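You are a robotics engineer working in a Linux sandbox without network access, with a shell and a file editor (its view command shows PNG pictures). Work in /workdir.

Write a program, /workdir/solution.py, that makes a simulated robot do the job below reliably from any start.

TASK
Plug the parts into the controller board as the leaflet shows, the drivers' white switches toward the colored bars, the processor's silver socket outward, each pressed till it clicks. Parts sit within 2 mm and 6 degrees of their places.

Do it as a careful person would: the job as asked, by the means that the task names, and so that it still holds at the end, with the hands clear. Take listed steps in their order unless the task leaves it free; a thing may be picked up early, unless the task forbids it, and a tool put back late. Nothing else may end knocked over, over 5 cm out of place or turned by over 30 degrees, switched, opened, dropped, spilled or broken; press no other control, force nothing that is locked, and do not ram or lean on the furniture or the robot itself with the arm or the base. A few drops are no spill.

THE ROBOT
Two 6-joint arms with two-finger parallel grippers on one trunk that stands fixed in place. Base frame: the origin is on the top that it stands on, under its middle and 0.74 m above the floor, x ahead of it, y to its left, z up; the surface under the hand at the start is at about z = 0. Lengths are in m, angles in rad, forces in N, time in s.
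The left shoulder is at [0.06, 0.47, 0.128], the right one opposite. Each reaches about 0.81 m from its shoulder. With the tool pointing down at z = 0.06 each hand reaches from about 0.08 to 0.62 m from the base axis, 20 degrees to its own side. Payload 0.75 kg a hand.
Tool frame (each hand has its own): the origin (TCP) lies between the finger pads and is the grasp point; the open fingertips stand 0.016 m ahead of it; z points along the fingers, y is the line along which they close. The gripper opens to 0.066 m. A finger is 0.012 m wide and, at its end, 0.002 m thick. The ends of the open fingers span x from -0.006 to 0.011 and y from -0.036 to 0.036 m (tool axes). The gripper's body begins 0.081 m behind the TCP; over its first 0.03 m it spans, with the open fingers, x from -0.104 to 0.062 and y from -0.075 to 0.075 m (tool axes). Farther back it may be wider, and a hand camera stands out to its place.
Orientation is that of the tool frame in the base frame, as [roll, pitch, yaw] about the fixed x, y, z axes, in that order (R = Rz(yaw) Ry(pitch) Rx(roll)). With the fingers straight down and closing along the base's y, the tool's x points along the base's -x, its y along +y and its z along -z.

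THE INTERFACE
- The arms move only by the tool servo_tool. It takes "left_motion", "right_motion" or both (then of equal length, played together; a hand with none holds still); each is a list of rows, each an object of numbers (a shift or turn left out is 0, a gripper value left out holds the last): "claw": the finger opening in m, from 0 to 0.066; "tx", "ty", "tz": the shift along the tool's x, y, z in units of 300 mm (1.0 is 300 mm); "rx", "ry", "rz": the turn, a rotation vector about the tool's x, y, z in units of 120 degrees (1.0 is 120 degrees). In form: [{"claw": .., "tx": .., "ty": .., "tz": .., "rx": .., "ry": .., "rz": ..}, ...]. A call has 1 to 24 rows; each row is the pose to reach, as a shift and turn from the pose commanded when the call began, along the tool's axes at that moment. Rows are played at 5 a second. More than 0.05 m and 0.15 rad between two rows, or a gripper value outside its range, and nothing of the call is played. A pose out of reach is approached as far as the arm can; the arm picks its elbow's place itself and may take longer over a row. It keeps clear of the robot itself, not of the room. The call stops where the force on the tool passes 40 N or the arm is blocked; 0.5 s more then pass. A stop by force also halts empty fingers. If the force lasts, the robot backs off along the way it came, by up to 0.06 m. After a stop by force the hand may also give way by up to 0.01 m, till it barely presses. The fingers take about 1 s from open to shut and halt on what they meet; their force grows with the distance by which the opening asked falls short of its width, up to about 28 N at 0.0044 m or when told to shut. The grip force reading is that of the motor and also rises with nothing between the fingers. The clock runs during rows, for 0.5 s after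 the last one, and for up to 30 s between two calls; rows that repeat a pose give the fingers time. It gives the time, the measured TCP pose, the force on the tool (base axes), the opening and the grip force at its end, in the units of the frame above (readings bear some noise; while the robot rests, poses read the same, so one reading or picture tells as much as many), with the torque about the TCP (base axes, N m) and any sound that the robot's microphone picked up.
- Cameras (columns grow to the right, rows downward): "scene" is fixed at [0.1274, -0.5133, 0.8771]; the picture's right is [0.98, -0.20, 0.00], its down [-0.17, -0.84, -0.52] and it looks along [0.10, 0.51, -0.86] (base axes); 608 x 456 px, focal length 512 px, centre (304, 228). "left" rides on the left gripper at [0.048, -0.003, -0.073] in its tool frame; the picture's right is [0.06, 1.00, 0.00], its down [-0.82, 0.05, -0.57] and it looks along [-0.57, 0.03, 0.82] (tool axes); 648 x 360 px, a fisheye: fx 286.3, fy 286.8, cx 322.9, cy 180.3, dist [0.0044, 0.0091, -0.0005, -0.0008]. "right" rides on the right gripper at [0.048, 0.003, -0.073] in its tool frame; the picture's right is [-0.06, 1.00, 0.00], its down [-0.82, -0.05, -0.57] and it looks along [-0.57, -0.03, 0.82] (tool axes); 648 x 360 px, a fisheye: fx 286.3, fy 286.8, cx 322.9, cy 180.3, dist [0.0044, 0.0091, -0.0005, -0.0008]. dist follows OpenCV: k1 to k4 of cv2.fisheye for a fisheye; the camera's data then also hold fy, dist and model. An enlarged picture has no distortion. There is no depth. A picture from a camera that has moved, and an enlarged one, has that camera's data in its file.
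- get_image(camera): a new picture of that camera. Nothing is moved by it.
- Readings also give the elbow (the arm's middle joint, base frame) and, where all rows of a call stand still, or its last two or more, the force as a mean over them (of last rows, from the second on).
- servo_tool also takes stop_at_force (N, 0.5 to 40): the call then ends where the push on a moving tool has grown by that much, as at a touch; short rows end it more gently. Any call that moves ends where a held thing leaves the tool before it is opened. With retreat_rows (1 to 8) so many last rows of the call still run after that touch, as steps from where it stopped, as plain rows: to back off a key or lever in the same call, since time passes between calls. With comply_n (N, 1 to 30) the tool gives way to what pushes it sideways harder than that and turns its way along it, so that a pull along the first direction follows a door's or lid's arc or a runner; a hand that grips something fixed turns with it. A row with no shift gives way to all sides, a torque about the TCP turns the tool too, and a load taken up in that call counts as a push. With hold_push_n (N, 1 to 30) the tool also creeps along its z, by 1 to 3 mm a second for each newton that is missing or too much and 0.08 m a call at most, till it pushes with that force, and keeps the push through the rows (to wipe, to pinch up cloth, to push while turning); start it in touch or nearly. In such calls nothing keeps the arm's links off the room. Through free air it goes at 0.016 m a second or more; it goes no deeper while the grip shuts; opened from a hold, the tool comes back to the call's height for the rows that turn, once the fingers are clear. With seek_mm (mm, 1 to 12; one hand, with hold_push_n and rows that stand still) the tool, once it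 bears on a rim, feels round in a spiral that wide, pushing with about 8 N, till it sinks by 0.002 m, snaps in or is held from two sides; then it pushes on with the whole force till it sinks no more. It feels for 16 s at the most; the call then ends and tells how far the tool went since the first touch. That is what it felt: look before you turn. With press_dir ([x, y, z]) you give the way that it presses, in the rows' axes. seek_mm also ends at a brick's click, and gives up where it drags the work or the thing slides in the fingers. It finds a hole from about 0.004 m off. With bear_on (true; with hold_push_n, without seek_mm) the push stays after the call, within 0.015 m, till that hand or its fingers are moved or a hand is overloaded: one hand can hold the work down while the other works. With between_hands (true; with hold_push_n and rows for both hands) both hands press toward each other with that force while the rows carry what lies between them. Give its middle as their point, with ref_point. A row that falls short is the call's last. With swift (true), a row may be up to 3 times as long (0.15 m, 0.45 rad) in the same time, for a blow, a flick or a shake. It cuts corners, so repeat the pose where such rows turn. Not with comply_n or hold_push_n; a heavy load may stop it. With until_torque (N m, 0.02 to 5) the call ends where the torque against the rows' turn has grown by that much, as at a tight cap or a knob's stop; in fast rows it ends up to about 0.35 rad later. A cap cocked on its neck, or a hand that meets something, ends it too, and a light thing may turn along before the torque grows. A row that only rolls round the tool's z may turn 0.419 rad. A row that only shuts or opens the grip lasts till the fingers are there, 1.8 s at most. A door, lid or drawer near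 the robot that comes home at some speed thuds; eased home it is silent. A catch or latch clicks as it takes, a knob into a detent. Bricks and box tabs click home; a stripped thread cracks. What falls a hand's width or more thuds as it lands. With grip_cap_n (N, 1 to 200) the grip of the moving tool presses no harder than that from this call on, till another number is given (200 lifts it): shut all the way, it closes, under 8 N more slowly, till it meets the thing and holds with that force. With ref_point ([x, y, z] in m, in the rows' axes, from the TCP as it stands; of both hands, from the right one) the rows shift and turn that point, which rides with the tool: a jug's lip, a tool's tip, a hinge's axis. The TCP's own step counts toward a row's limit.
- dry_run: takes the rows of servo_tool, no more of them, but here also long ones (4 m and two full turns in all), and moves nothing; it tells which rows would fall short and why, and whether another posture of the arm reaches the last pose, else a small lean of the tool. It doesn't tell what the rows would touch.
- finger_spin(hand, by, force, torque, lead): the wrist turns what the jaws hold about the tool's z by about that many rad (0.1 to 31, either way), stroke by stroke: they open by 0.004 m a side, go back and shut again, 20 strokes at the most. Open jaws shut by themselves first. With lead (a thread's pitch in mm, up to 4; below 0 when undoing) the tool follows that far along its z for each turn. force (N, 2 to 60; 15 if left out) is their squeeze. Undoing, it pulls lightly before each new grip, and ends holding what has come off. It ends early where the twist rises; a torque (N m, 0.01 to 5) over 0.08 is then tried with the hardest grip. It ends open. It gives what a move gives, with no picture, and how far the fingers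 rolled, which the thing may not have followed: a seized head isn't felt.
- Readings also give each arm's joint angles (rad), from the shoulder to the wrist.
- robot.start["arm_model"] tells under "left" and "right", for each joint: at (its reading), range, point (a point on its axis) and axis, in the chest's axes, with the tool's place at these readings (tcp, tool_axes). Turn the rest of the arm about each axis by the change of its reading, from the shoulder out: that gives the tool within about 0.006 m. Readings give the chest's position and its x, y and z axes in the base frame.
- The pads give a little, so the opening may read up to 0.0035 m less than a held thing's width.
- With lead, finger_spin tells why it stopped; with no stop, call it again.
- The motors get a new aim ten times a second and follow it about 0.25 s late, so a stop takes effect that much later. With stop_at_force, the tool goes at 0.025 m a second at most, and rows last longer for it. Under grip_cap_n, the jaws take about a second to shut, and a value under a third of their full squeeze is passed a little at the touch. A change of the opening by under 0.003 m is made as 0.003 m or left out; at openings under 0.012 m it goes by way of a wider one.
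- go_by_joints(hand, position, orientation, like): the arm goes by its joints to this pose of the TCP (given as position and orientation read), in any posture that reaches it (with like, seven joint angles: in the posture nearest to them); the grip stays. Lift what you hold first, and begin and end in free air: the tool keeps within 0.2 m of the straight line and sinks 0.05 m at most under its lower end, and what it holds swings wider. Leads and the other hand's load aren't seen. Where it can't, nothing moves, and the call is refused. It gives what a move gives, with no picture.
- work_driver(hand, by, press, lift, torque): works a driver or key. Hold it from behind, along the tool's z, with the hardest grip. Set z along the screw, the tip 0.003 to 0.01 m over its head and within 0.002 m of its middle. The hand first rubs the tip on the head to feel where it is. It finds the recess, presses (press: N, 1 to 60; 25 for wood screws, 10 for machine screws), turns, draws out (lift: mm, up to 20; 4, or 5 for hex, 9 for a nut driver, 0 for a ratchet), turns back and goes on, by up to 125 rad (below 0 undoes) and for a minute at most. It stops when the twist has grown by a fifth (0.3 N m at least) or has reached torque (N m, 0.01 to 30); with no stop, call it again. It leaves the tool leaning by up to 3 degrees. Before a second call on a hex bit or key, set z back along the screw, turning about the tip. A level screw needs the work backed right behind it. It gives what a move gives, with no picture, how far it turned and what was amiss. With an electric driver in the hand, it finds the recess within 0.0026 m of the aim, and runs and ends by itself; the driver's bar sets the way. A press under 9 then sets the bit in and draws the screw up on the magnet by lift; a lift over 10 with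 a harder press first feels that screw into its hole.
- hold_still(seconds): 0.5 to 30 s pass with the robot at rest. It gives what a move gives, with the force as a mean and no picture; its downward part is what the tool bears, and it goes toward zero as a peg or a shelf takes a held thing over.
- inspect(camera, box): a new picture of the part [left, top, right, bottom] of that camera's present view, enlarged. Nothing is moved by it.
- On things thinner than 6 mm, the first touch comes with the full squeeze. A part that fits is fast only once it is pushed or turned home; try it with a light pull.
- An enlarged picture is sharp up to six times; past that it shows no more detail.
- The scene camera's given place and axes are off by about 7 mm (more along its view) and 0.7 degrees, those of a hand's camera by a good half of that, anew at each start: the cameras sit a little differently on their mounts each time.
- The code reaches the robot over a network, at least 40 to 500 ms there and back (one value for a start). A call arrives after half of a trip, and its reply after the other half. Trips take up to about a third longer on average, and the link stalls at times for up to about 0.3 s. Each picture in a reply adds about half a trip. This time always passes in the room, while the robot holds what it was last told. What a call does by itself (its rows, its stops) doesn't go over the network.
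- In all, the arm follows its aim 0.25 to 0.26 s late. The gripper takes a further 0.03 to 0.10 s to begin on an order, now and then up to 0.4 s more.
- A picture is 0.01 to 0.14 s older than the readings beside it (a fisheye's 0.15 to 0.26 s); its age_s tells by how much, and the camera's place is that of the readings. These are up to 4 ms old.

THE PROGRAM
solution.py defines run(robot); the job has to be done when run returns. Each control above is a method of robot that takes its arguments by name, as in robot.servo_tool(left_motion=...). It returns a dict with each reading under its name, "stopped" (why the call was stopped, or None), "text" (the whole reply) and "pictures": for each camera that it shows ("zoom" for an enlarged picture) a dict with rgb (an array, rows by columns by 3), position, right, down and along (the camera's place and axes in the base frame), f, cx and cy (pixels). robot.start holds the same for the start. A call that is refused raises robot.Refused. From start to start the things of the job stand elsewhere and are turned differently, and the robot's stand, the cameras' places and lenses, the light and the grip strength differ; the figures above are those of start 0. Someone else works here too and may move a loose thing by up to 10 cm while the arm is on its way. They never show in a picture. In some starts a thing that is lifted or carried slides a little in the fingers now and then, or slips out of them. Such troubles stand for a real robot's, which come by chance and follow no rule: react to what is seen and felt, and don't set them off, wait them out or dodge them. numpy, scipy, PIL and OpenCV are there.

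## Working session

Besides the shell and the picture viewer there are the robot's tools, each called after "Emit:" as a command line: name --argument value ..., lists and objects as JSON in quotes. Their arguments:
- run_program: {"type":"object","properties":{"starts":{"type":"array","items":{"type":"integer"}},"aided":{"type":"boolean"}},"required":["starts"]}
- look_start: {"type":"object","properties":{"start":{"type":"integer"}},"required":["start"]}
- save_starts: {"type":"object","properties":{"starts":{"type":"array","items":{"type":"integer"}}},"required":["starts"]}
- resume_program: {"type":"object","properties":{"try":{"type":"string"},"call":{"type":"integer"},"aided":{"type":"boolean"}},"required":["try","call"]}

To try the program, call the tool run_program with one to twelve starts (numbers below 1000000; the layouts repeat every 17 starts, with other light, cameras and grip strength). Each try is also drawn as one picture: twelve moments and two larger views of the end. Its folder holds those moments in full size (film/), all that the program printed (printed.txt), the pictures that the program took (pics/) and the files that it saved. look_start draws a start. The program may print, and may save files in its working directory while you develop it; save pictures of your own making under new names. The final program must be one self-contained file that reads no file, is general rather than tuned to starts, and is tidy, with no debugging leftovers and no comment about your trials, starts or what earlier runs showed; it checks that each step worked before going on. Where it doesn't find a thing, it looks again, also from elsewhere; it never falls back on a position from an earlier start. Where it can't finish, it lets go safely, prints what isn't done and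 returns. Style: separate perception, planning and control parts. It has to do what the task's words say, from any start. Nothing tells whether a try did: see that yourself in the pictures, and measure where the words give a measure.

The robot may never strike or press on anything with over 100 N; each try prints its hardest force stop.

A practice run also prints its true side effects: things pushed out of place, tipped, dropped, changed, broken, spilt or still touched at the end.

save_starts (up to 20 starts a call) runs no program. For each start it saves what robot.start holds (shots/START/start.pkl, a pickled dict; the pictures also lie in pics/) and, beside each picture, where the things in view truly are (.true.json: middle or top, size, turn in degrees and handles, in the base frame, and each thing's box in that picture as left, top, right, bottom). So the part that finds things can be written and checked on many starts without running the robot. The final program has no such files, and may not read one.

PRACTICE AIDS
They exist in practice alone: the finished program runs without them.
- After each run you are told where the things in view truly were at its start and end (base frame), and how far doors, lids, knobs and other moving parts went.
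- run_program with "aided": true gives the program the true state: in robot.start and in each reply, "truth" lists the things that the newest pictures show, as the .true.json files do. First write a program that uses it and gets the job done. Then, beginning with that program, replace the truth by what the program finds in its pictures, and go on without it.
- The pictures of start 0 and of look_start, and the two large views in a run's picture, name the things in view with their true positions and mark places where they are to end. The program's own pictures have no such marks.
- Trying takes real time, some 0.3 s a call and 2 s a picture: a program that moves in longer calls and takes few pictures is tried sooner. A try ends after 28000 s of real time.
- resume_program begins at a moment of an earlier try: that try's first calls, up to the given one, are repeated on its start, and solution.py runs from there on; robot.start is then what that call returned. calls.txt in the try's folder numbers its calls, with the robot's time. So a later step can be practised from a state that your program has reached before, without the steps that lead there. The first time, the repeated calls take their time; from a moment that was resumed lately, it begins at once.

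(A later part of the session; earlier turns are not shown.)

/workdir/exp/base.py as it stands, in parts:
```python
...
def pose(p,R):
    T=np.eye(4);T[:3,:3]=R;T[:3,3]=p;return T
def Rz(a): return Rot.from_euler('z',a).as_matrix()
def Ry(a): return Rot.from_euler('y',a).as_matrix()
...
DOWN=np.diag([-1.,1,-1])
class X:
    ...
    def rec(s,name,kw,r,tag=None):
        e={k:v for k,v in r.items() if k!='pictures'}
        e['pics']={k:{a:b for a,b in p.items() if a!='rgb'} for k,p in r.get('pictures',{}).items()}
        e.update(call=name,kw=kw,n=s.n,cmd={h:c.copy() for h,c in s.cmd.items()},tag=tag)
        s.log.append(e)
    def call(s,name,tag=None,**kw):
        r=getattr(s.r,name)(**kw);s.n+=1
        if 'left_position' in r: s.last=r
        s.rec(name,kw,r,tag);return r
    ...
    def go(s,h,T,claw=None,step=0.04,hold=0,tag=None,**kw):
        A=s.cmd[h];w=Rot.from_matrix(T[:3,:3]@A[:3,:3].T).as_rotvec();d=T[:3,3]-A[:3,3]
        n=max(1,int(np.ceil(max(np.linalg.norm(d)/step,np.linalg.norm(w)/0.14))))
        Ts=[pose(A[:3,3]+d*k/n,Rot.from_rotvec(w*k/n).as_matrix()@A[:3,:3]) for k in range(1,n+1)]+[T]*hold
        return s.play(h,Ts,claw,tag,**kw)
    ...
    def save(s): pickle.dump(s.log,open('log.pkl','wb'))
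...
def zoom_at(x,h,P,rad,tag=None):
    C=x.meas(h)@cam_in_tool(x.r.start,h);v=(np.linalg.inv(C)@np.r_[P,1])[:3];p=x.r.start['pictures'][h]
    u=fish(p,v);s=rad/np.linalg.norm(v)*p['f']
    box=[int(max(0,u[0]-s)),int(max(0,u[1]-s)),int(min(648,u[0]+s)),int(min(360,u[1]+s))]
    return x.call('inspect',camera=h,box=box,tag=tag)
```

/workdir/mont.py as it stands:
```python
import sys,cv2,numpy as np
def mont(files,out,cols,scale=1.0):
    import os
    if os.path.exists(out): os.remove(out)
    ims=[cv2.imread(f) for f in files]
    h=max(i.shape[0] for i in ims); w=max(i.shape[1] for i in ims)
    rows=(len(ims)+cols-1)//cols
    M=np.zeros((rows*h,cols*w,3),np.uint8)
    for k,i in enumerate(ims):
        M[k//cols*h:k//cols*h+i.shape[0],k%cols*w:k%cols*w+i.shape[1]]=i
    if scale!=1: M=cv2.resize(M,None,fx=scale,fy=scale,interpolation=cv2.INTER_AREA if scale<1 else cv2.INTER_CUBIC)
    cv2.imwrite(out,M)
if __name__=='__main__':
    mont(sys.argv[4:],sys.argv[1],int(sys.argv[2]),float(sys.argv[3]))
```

View /workdir/tmp/a.png

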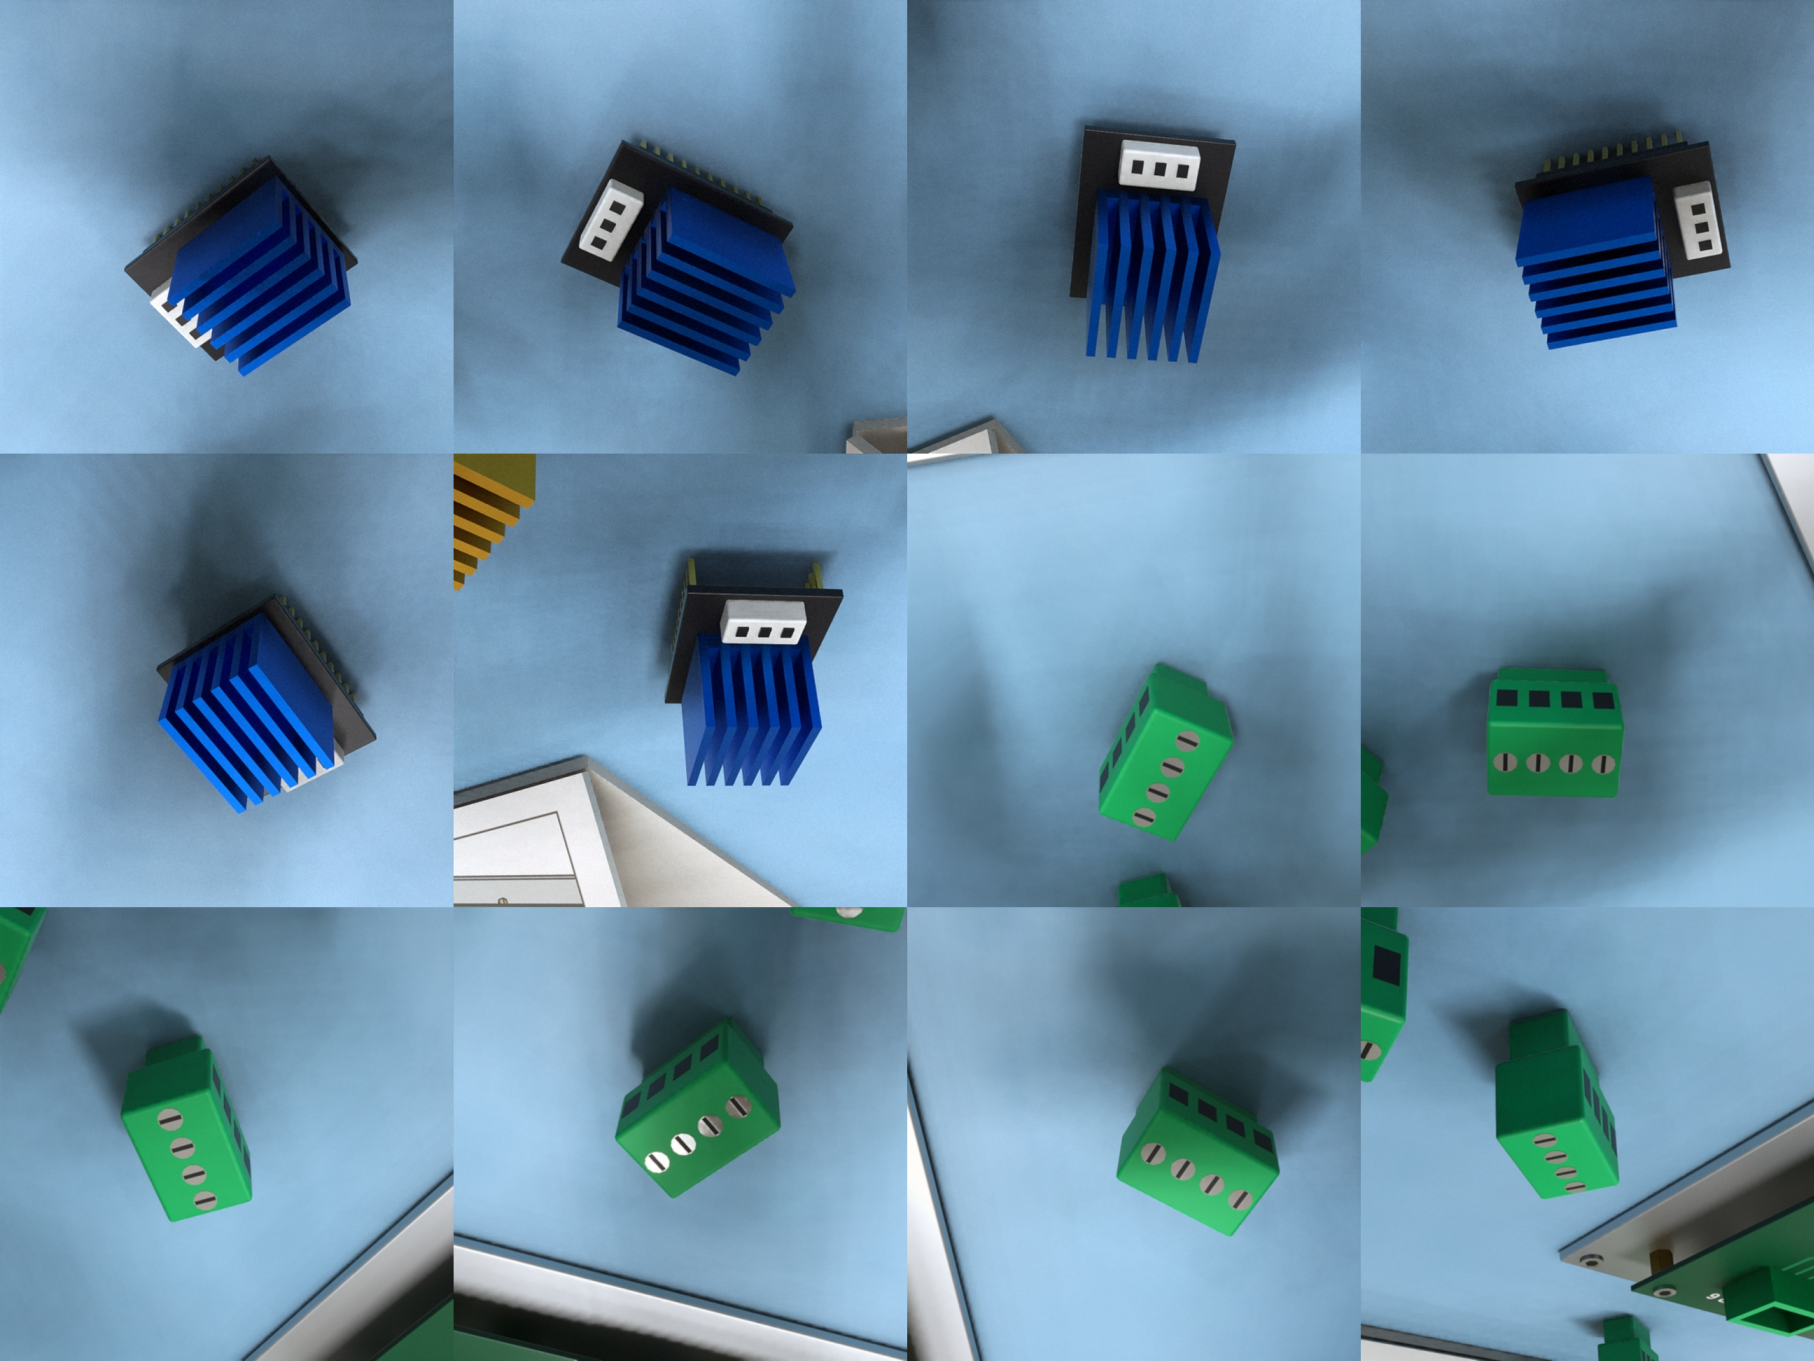

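View /workdir/tmp/b.png

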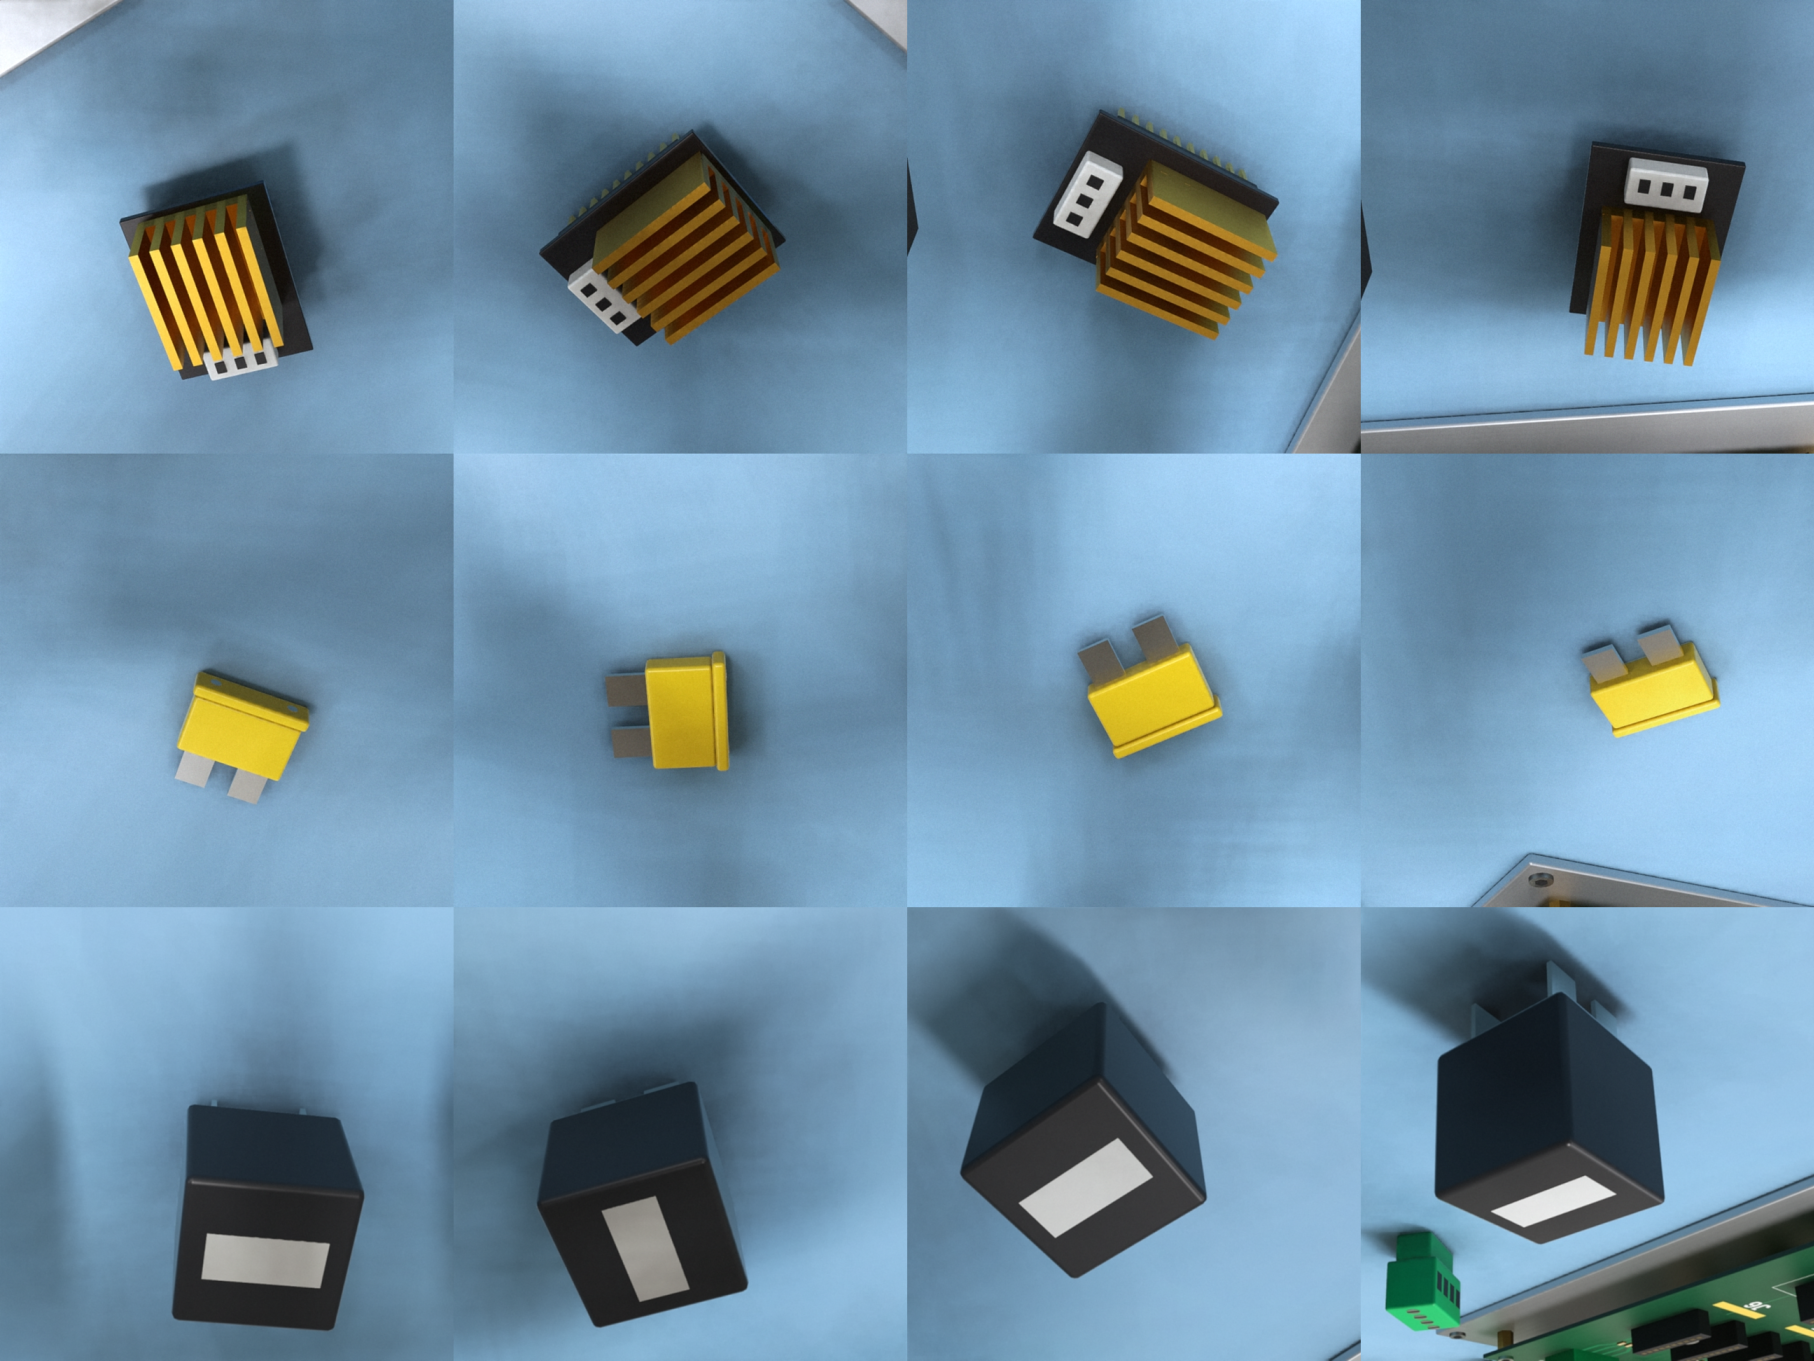

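```bash
cd /workdir; P=runs/005_start2/pics; F=($(ls $P/*zoom.png)); python3 mont.py tmp/a.png 3 0.7 ${F[@]:12:6}; python3 -c "
import pickle
L=pickle.load(open('runs/005_start2/log.pkl','rb'))
prev=None
for e in L:
    t=[x for x in e.get('truth',[]) if 'processor' in x['name']]
    if t and t[0]['centre']!=prev: print(e['n'],e.get('time_s'),e.get('left_position'),t[0]);prev=t[0]['centre']
print([ (e['n'],len(e.get('truth',[]))) for e in L[:12]])
"; cat runs/005_start2/calls.txt | head -8
```

```text
0 0.0 [0.366, 0.346, 0.2441] {'name': 'red processor module', 'centre': [0.169, 0.293, 0.012], 'size': [0.062, 0.02, 0.024], 'yaw': 88.0, 'tilt': 0, 'foot_top_z': [0.0, 0.024]}
36 61.7 [0.191, 0.2863, 0.0614] {'name': 'red processor module', 'centre': [0.26, 0.303, 0.012], 'size': [0.062, 0.02, 0.024], 'yaw': 128.0, 'tilt': 0, 'foot_top_z': [0.0, 0.024]}
[(0, 16), (1, 16), (2, 16), (3, 16), (4, 16), (5, 16), (6, 16), (7, 16), (8, 16), (9, 16), (10, 16), (11, 16)]
1 2.2 s servo_tool
2 3.4 s servo_tool
3 4.8 s servo_tool
4 9.4 s servo_tool
5 9.5 s inspect
6 12.3 s servo_tool
7 12.4 s inspect
8 15.3 s servo_tool
```

View /workdir/tmp/a.png

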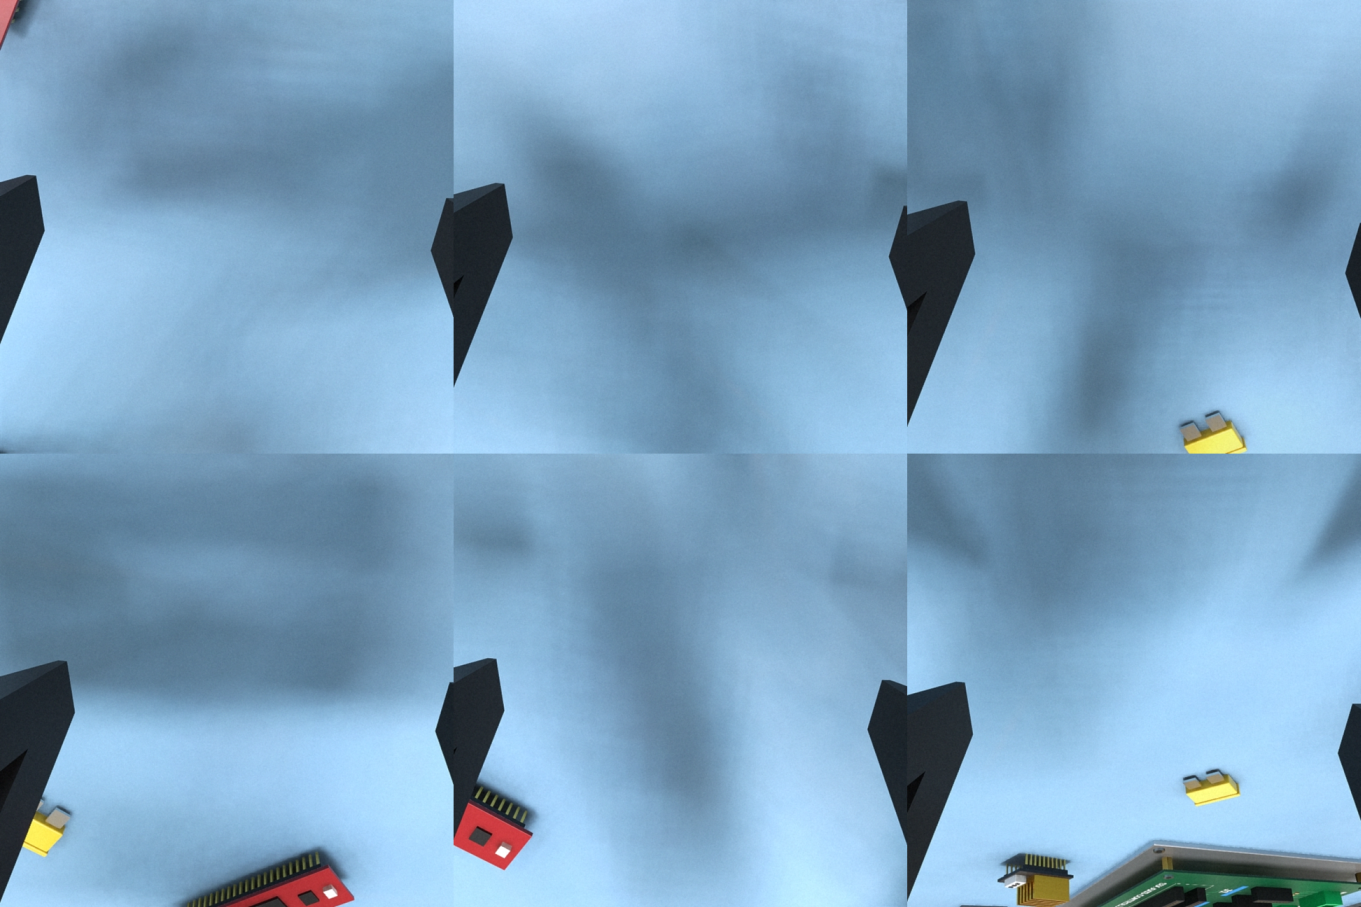

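```bash
cd /workdir; cat > exp/kin.py <<'E'
import numpy as np,pickle
from scipy.spatial.transform import Rotation as Rot
np.set_printoptions(precision=2,suppress=True,linewidth=200)
IDX=[0,1,3,4,5,6]
class Kin:
    def __init__(s,start,h):
        m=start['arm_model'][h];s.at=np.array(m['at'])[IDX];s.pt=np.array(m['point'])[IDX]+start['chest position'];s.ax=np.array(m['axis'])[IDX]
        s.ax/=np.linalg.norm(s.ax,axis=1)[:,None]
        s.T0=np.eye(4);s.T0[:3,3]=np.array(m['tcp'])+start['chest position'];s.T0[:3,:3]=Rot.from_matrix(np.array(m['tool_axes']).T).as_matrix()
    def fk(s,q):
        T=np.eye(4);A=[];P=[]
        for j in range(6):
            A.append(T[:3,:3]@s.ax[j]);P.append(T[:3,:3]@s.pt[j]+T[:3,3])
            R=Rot.from_rotvec(s.ax[j]*(q[j]-s.at[j])).as_matrix();D=np.eye(4);D[:3,:3]=R;D[:3,3]=s.pt[j]-R@s.pt[j];T=T@D
        T=T@s.T0;A=np.array(A);P=np.array(P)
        return T,np.r_[np.cross(A,T[:3,3]-P).T,A.T],A,P
    def ik(s,T,q):
        q=q.copy()
        for i in range(20):
            F,J,_,_=s.fk(q);e=np.r_[T[:3,3]-F[:3,3],Rot.from_matrix(T[:3,:3]@F[:3,:3].T).as_rotvec()]
            q+=np.linalg.solve(J,e)
            if abs(e).max()<1e-8:break
        return q
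def meas(e,h):
    T=np.eye(4);T[:3,3]=e[h+'_position'];T[:3,:3]=Rot.from_euler('xyz',e[h+'_orientation']).as_matrix();return T
E
cat > tmp/an1.py <<'E'
import sys;sys.path.insert(0,'exp')
from kin import *
import cv2
L=pickle.load(open('runs/004_start2/log.pkl','rb'));h='left';K=Kin(L[0],h)
rows=[]
for e in L:
    if e['call']!='servo_tool' or 'left_motion' not in e['kw']: continue
    q=np.array(e[h+'_joint angles'])[IDX];M=meas(e,h);qm=K.ik(M,q);qc=K.ik(e['cmd'][h],q);J=K.fk(qm)[1]
    tau=J.T@np.r_[e[h+'_force'],e[h+'_torque']]
    rows.append(np.r_[qm,qc,tau,q])
R=np.array(rows);print('fk-consistency mrad',((R[:,:6]-R[:,18:])*1000).mean(0),((R[:,:6]-R[:,18:])*1000).std(0))
for j in range(6):
    d=R[:,6+j]-R[:,j];a=np.polyfit(d,R[:,12+j],1);print(j,'k',a,'res',np.std(np.polyval(a,d)-R[:,12+j]),'range mrad',d.min()*1000,d.max()*1000)
img=np.full((900,1500,3),255,np.uint8)
R=R[4:]
for j in range(6):
    y0=75+150*j;sc=60/max(abs(R[:,6+j]-R[:,6+j].mean()).max(),abs(R[:,j]-R[:,6+j].mean()).max())
    for col,c in((R[:,6+j],(0,0,255)),(R[:,j],(255,0,0))):
        pts=np.c_[20+np.arange(len(R))*20,y0-(col-R[:,6+j].mean())*sc].astype(np.int32);cv2.polylines(img,[pts],False,c,1)
        for p in pts: cv2.circle(img,tuple(map(int,p)),2,c,-1)
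    cv2.putText(img,'j%d 60px=%.1f mrad'%(j,60/sc*1000),(5,y0-60),0,0.5,(0,0,0))
cv2.imwrite('tmp/a.png',img)
E
python3 tmp/an1.py
```

```text
fk-consistency mrad [-0.25  0.54 -1.03 -0.04  0.55 -0.19] [0.78 0.76 1.01 0.74 1.2  0.97]
0 k [-53.8    0.04] res 0.25000265207752426 range mrad -5.880790784108525 9.221304650156359
1 k [-14.93   0.03] res 0.7151151915532692 range mrad -26.26512637518996 3.232547338174352
2 k [-265.63    0.15] res 0.8809201214492561 range mrad -9.401134290924595 11.174975248511076
3 k [-20.81   0.24] res 0.1637994163378991 range mrad 7.235153224234886 12.138095546225916
4 k [163.41  -0.04] res 1.0568452568214313 range mrad -6.75837962587944 2.211033120947503
5 k [-16.01  -0.04] res 0.028964123191818954 range mrad -10.390082671160261 5.061862582661392
```

View /workdir/tmp/a.png

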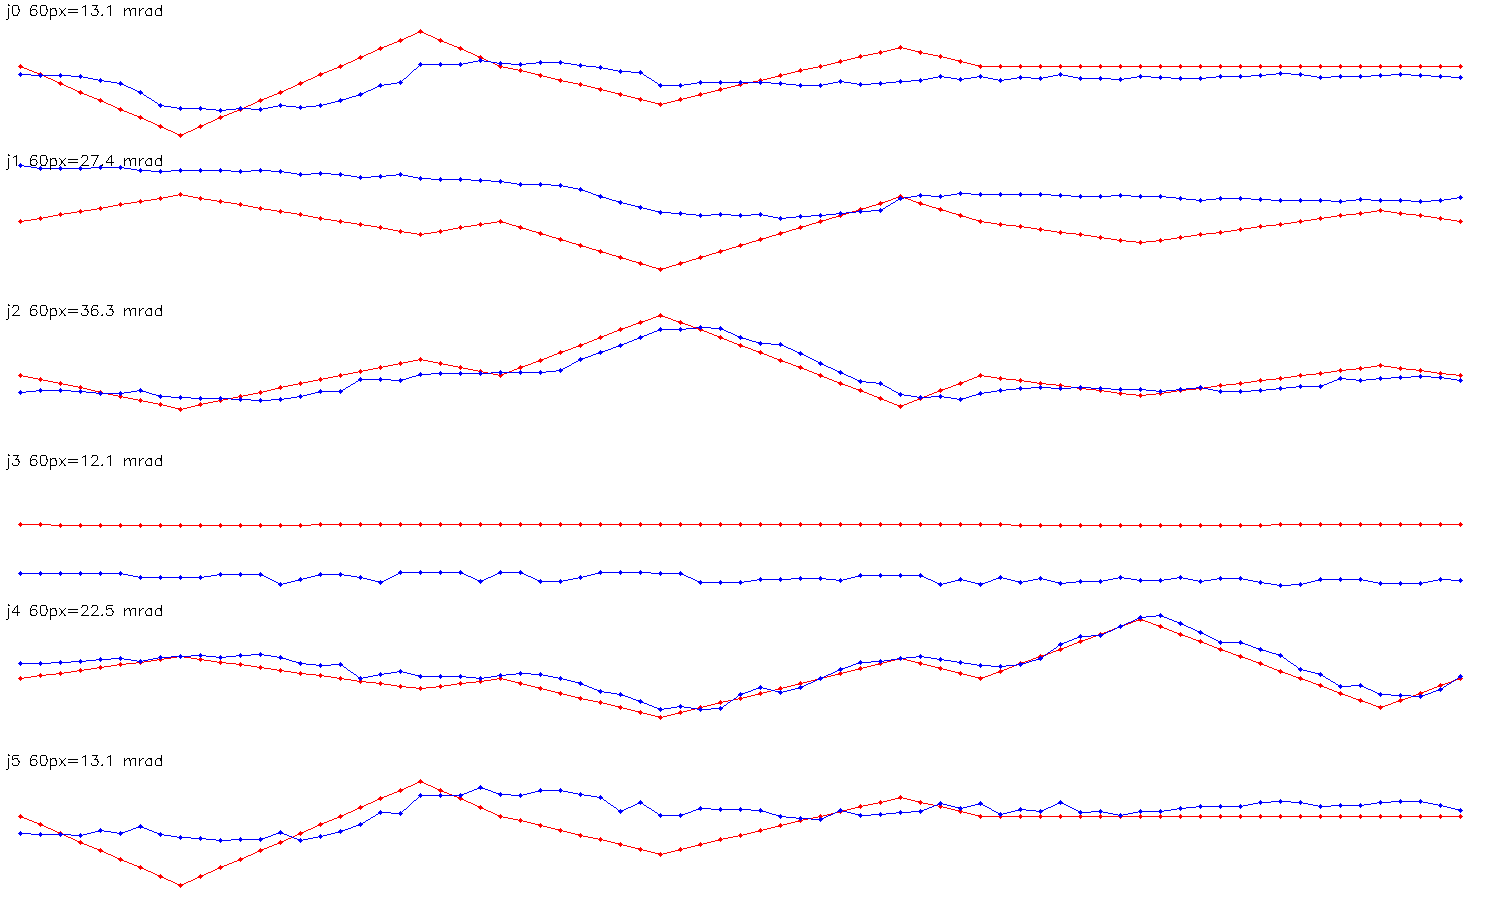

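```bash
cd /workdir
sed -i "s/e\['pics'\]={k:{a:b for a,b in p.items() if a!='rgb'} for/e['pics']={k:{a:(b if a!='rgb' else cv2.imencode('.png',b)[1]) for a,b in p.items()} for/" exp/base.py
cat > exp/e3.py <<'E'
def run(robot):
    x=X(robot);rng=np.random.default_rng(0)
    x.go('right',pose([0.3,-0.4,0.25],DOWN));x.go('left',pose([0.3,0.4,0.25],DOWN))
    x.call('get_image',camera='scene',tag='scene')
    x.call('inspect',camera='scene',box=[250,180,430,315],tag='sceneboard')
    h='left'
    x.go(h,pose([0.19,0.29,0.08],Rz(-1)@DOWN));r=x.call('get_image',camera='scene')
    P=np.array([t for t in r['truth'] if 'proc' in t['name']][0]['centre'])
    az=-1.0
    for k,(da,tilt) in enumerate([(-2.4,0),(-1.2,0),(0,0),(1.2,0),(2.4,0),(1.2,0.5),(0,0.5)]):
        R=Rz(az+da)@Ry(-tilt)@DOWN
        p=P-R[:,2]*0.045+R[:,0]*0.02;p[2]=max(p[2],0.06)
        r=x.go(h,pose(p,R),hold=2);zoom_at(x,h,P,0.045,tag='rpm')
    B=np.array([0.335,0.02,0.02])
    for h,az in(('left',-1.0),('right',1.05)):
        x.go(h,pose([0.3,0.2 if h=='left' else -0.2,0.15],Rz(az)@DOWN))
        for k,da in enumerate([-2.4,-2.1,-1.6,-1.0,-0.5,0,0.5,1.0,1.6,2.1,2.4,1.5,0.5,-0.5,-1.5,-1,0,1]):
            tilt=0 if k<11 else rng.uniform(-0.6,0.5)
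            R=Rz(az+da)@Ry(-tilt)@DOWN
            p=B+[rng.uniform(-.04,.04),rng.uniform(-.07,.07),0]-R[:,2]*rng.uniform(0.04,0.12);p[2]=max(p[2],0.065)
            r=x.go(h,pose(p,R),hold=2);x.call('inspect',camera=h,box=[162,0,486,180],tag='board')
            if k%3==0: x.call('get_image',camera=h,tag='boardfish')
        x.go(h,pose([0.3,0.4 if h=='left' else -0.4,0.25],DOWN))
    # gripper seen by the other hand
    x.go('left',pose([0.3,0.13,0.2],DOWN))
    x.go('right',pose([0.3,-0.2,0.2],Rz(np.pi/2)@Ry(-0.9)@DOWN),hold=2)
    for yaw,cl in((0,0.02),(-np.pi/2,0.02),(-np.pi/2,0.0),(-np.pi,0.02)):
        x.go('left',pose([0.3,0.05,0.15],Rz(yaw)@DOWN),hold=5,claw=cl)
        x.call('inspect',camera='right',box=[200,60,450,310],tag='grip')
        x.call('inspect',camera='left',box=[224,60,424,260],tag='own')
    x.save()
E
cat exp/base.py exp/e3.py > solution.py
```

```text
(no output)
```

Emit:
run_program --starts '[2]' --aided true

```text
start 2: the program ran to its end; ended at 140 s after 122 calls; force stops 2, the hardest at 46 N; side effects: blue bench stock0 was pushed out of place; ctl board is still touched; picture: runs/006_start2/film.png
truly, at the start (base frame, m): blue stepper driver middle [0.475, 0.295, 0.014], turned -124.0 degrees; green terminal block middle [0.364, -0.186, 0.011], turned -124.0 degrees; blue stepper driver middle [0.545, 0.357, 0.014], turned -21.0 degrees; green terminal block middle [0.46, -0.085, 0.011], turned -120.0 degrees; blue stepper driver middle [0.098, 0.064, 0.014], turned -60.0 degrees; green terminal block middle [0.149, -0.206, 0.011], turned -41.0 degrees; gold stepper driver middle [0.408, 0.279, 0.011], turned -66.0 degrees; green terminal block middle [0.357, -0.231, 0.011], turned 98.0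 degrees; gold stepper driver middle [0.341, 0.314, 0.011], turned -29.0 degrees; green terminal block middle [0.57, -0.257, 0.011], turned 159.0 degrees; gold stepper driver middle [0.198, 0.108, 0.011], turned -103.0 degrees; green terminal block middle [0.526, -0.265, 0.011], turned -119.0 degrees; red processor module middle [0.169, 0.293, 0.012], turned 88.0 degrees; black relay middle [0.267, -0.23, 0.018], turned 171.0 degrees; red fuse middle [0.129, -0.038, 0.002], turned 102.0 degrees; yellow fuse middle [0.23, 0.227, 0.002], turned 54.0 degrees
truly, at the end (base frame, m): blue stepper driver middle [0.475, 0.295, 0.014], turned -124.0 degrees; green terminal block middle [0.364, -0.186, 0.011], turned -124.0 degrees; blue stepper driver middle [0.633, 0.459, 0.014], turned -40.0 degrees; green terminal block middle [0.46, -0.085, 0.011], turned -120.0 degrees; blue stepper driver middle [0.098, 0.064, 0.014], turned -60.0 degrees; green terminal block middle [0.149, -0.206, 0.011], turned -41.0 degrees; gold stepper driver middle [0.408, 0.279, 0.011], turned -66.0 degrees; green terminal block middle [0.357, -0.231, 0.011], turned 98.0 degrees; gold stepper driver middle [0.341, 0.314, 0.011], turned -29.0 degrees; green terminal block middle [0.57, -0.257, 0.011], turned 159.0 degrees; gold stepper driver middle [0.198, 0.108, 0.011], turned -103.0 degrees; green terminal block middle [0.526, -0.265, 0.011], turned -119.0 degrees; red processor module middle [0.169, 0.293, 0.012], turned 88.0 degrees; black relay middle [0.267, -0.23, 0.018], turned 171.0 degrees; red fuse middle [0.129, -0.038, 0.002], turned 102.0 degrees; yellow fuse middle [0.23, 0.227, 0.002], turned 54.0 degrees
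STOP stopped in row 4 (right hand): the force on the tool passed its limit at 46 N (the readings are from after the stop); the commanded pose is now the measured one
STOP stopped in row 3 (right hand): the force on the tool passed its limit at 46 N (the readings are from after the stop); the commanded pose is now the measured one
STOP stopped in row 4 (right hand): the arm was blocked (hand on something outside); the commanded pose is now the measured one
```

View /workdir/runs/006_start2/film.png

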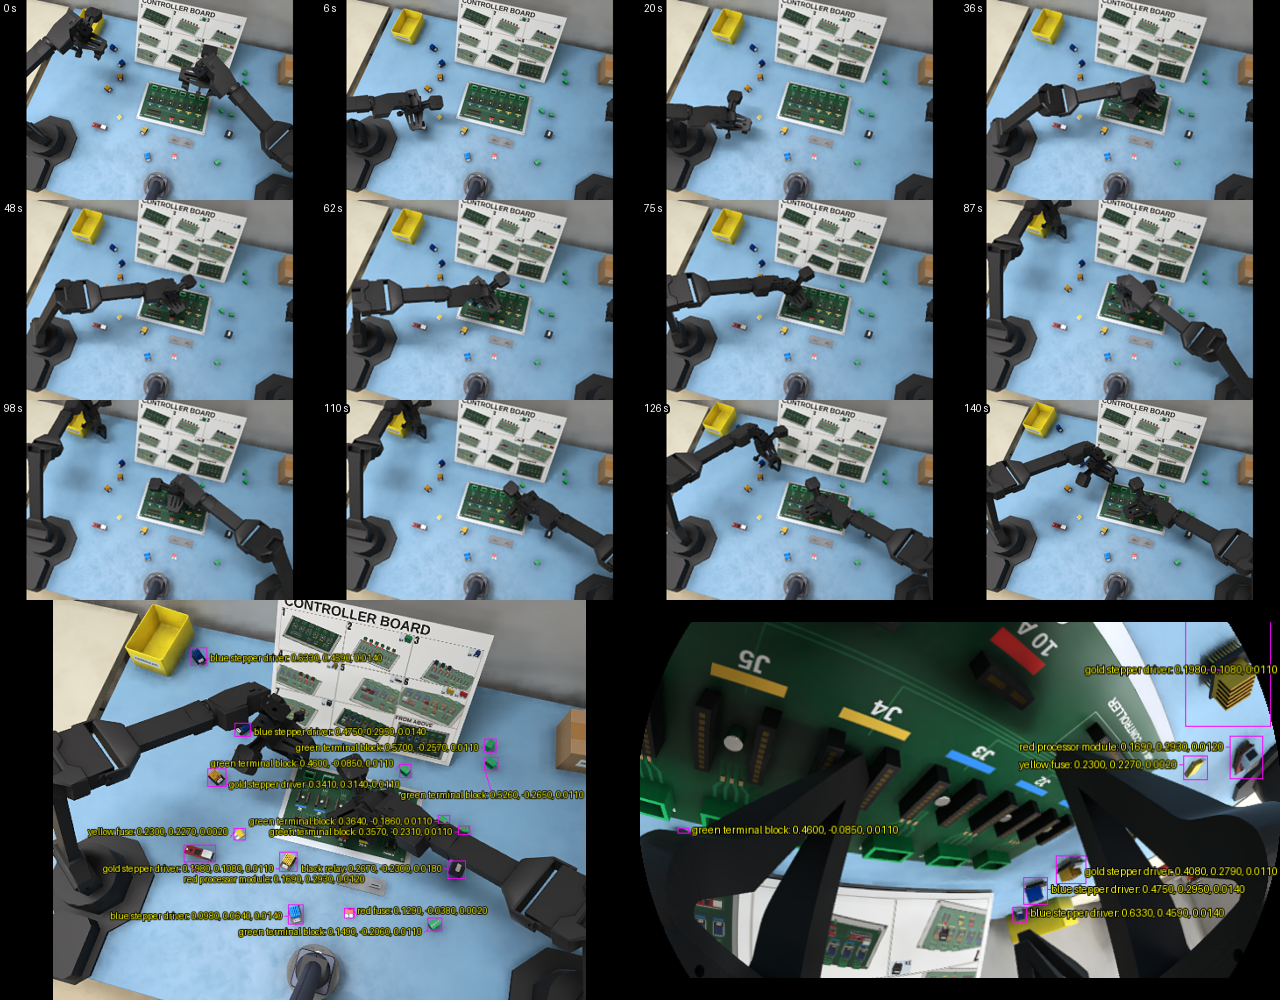

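```bash
cd /workdir; cat > exp/lg.py <<'E'
import pickle,cv2,numpy as np,glob
def load(n):
    L=pickle.load(open(glob.glob(f'/workdir/runs/{n:03d}_*/log.pkl')[0],'rb'));return L
def pic(e,k=None):
    p=dict(e['pics'][k] if k else list(e['pics'].values())[0]);p['rgb']=cv2.imdecode(p['rgb'],1);return p
def show(ims,cols,scale=1,out='/workdir/tmp/a.png'):
    h=max(i.shape[0] for i in ims); w=max(i.shape[1] for i in ims);rows=(len(ims)+cols-1)//cols
    M=np.zeros((rows*h,cols*w,3),np.uint8)
    for k,i in enumerate(ims): M[k//cols*h:k//cols*h+i.shape[0],k%cols*w:k%cols*w+i.shape[1]]=i
    if scale!=1: M=cv2.resize(M,None,fx=scale,fy=scale,interpolation=cv2.INTER_AREA if scale<1 else cv2.INTER_CUBIC)
    cv2.imwrite(out,M[:,:,::-1])
E
rm tmp/a.png; cd exp; python3 -c "
from lg import *
L=load(6)
for e in L:
    if e['stopped']: print(e['n'],e['right_position'],e['right_orientation'],e['left_position'],e['right_force'])
show([pic(e)['rgb'] for e in L if e['tag']=='rpm'][:7]+[pic(e)['rgb'] for e in L if e['tag']=='own'][1:2],4,0.7)
"
```

```text
106 [0.3207, 0.0068, 0.031] [3.076, 0.271, -2.387] [0.5994, 0.4274, 0.044] [2.6, 8.6, 6.0]
108 [0.3212, 0.007, 0.0315] [3.059, 0.312, -2.426] [0.5994, 0.4274, 0.0441] [-2.6, -1.3, -4.6]
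110 [0.3193, 0.0057, 0.0338] [2.973, 0.354, -2.423] [0.4452, 0.2135, 0.109] [2.4, 2.4, -1.4]
```

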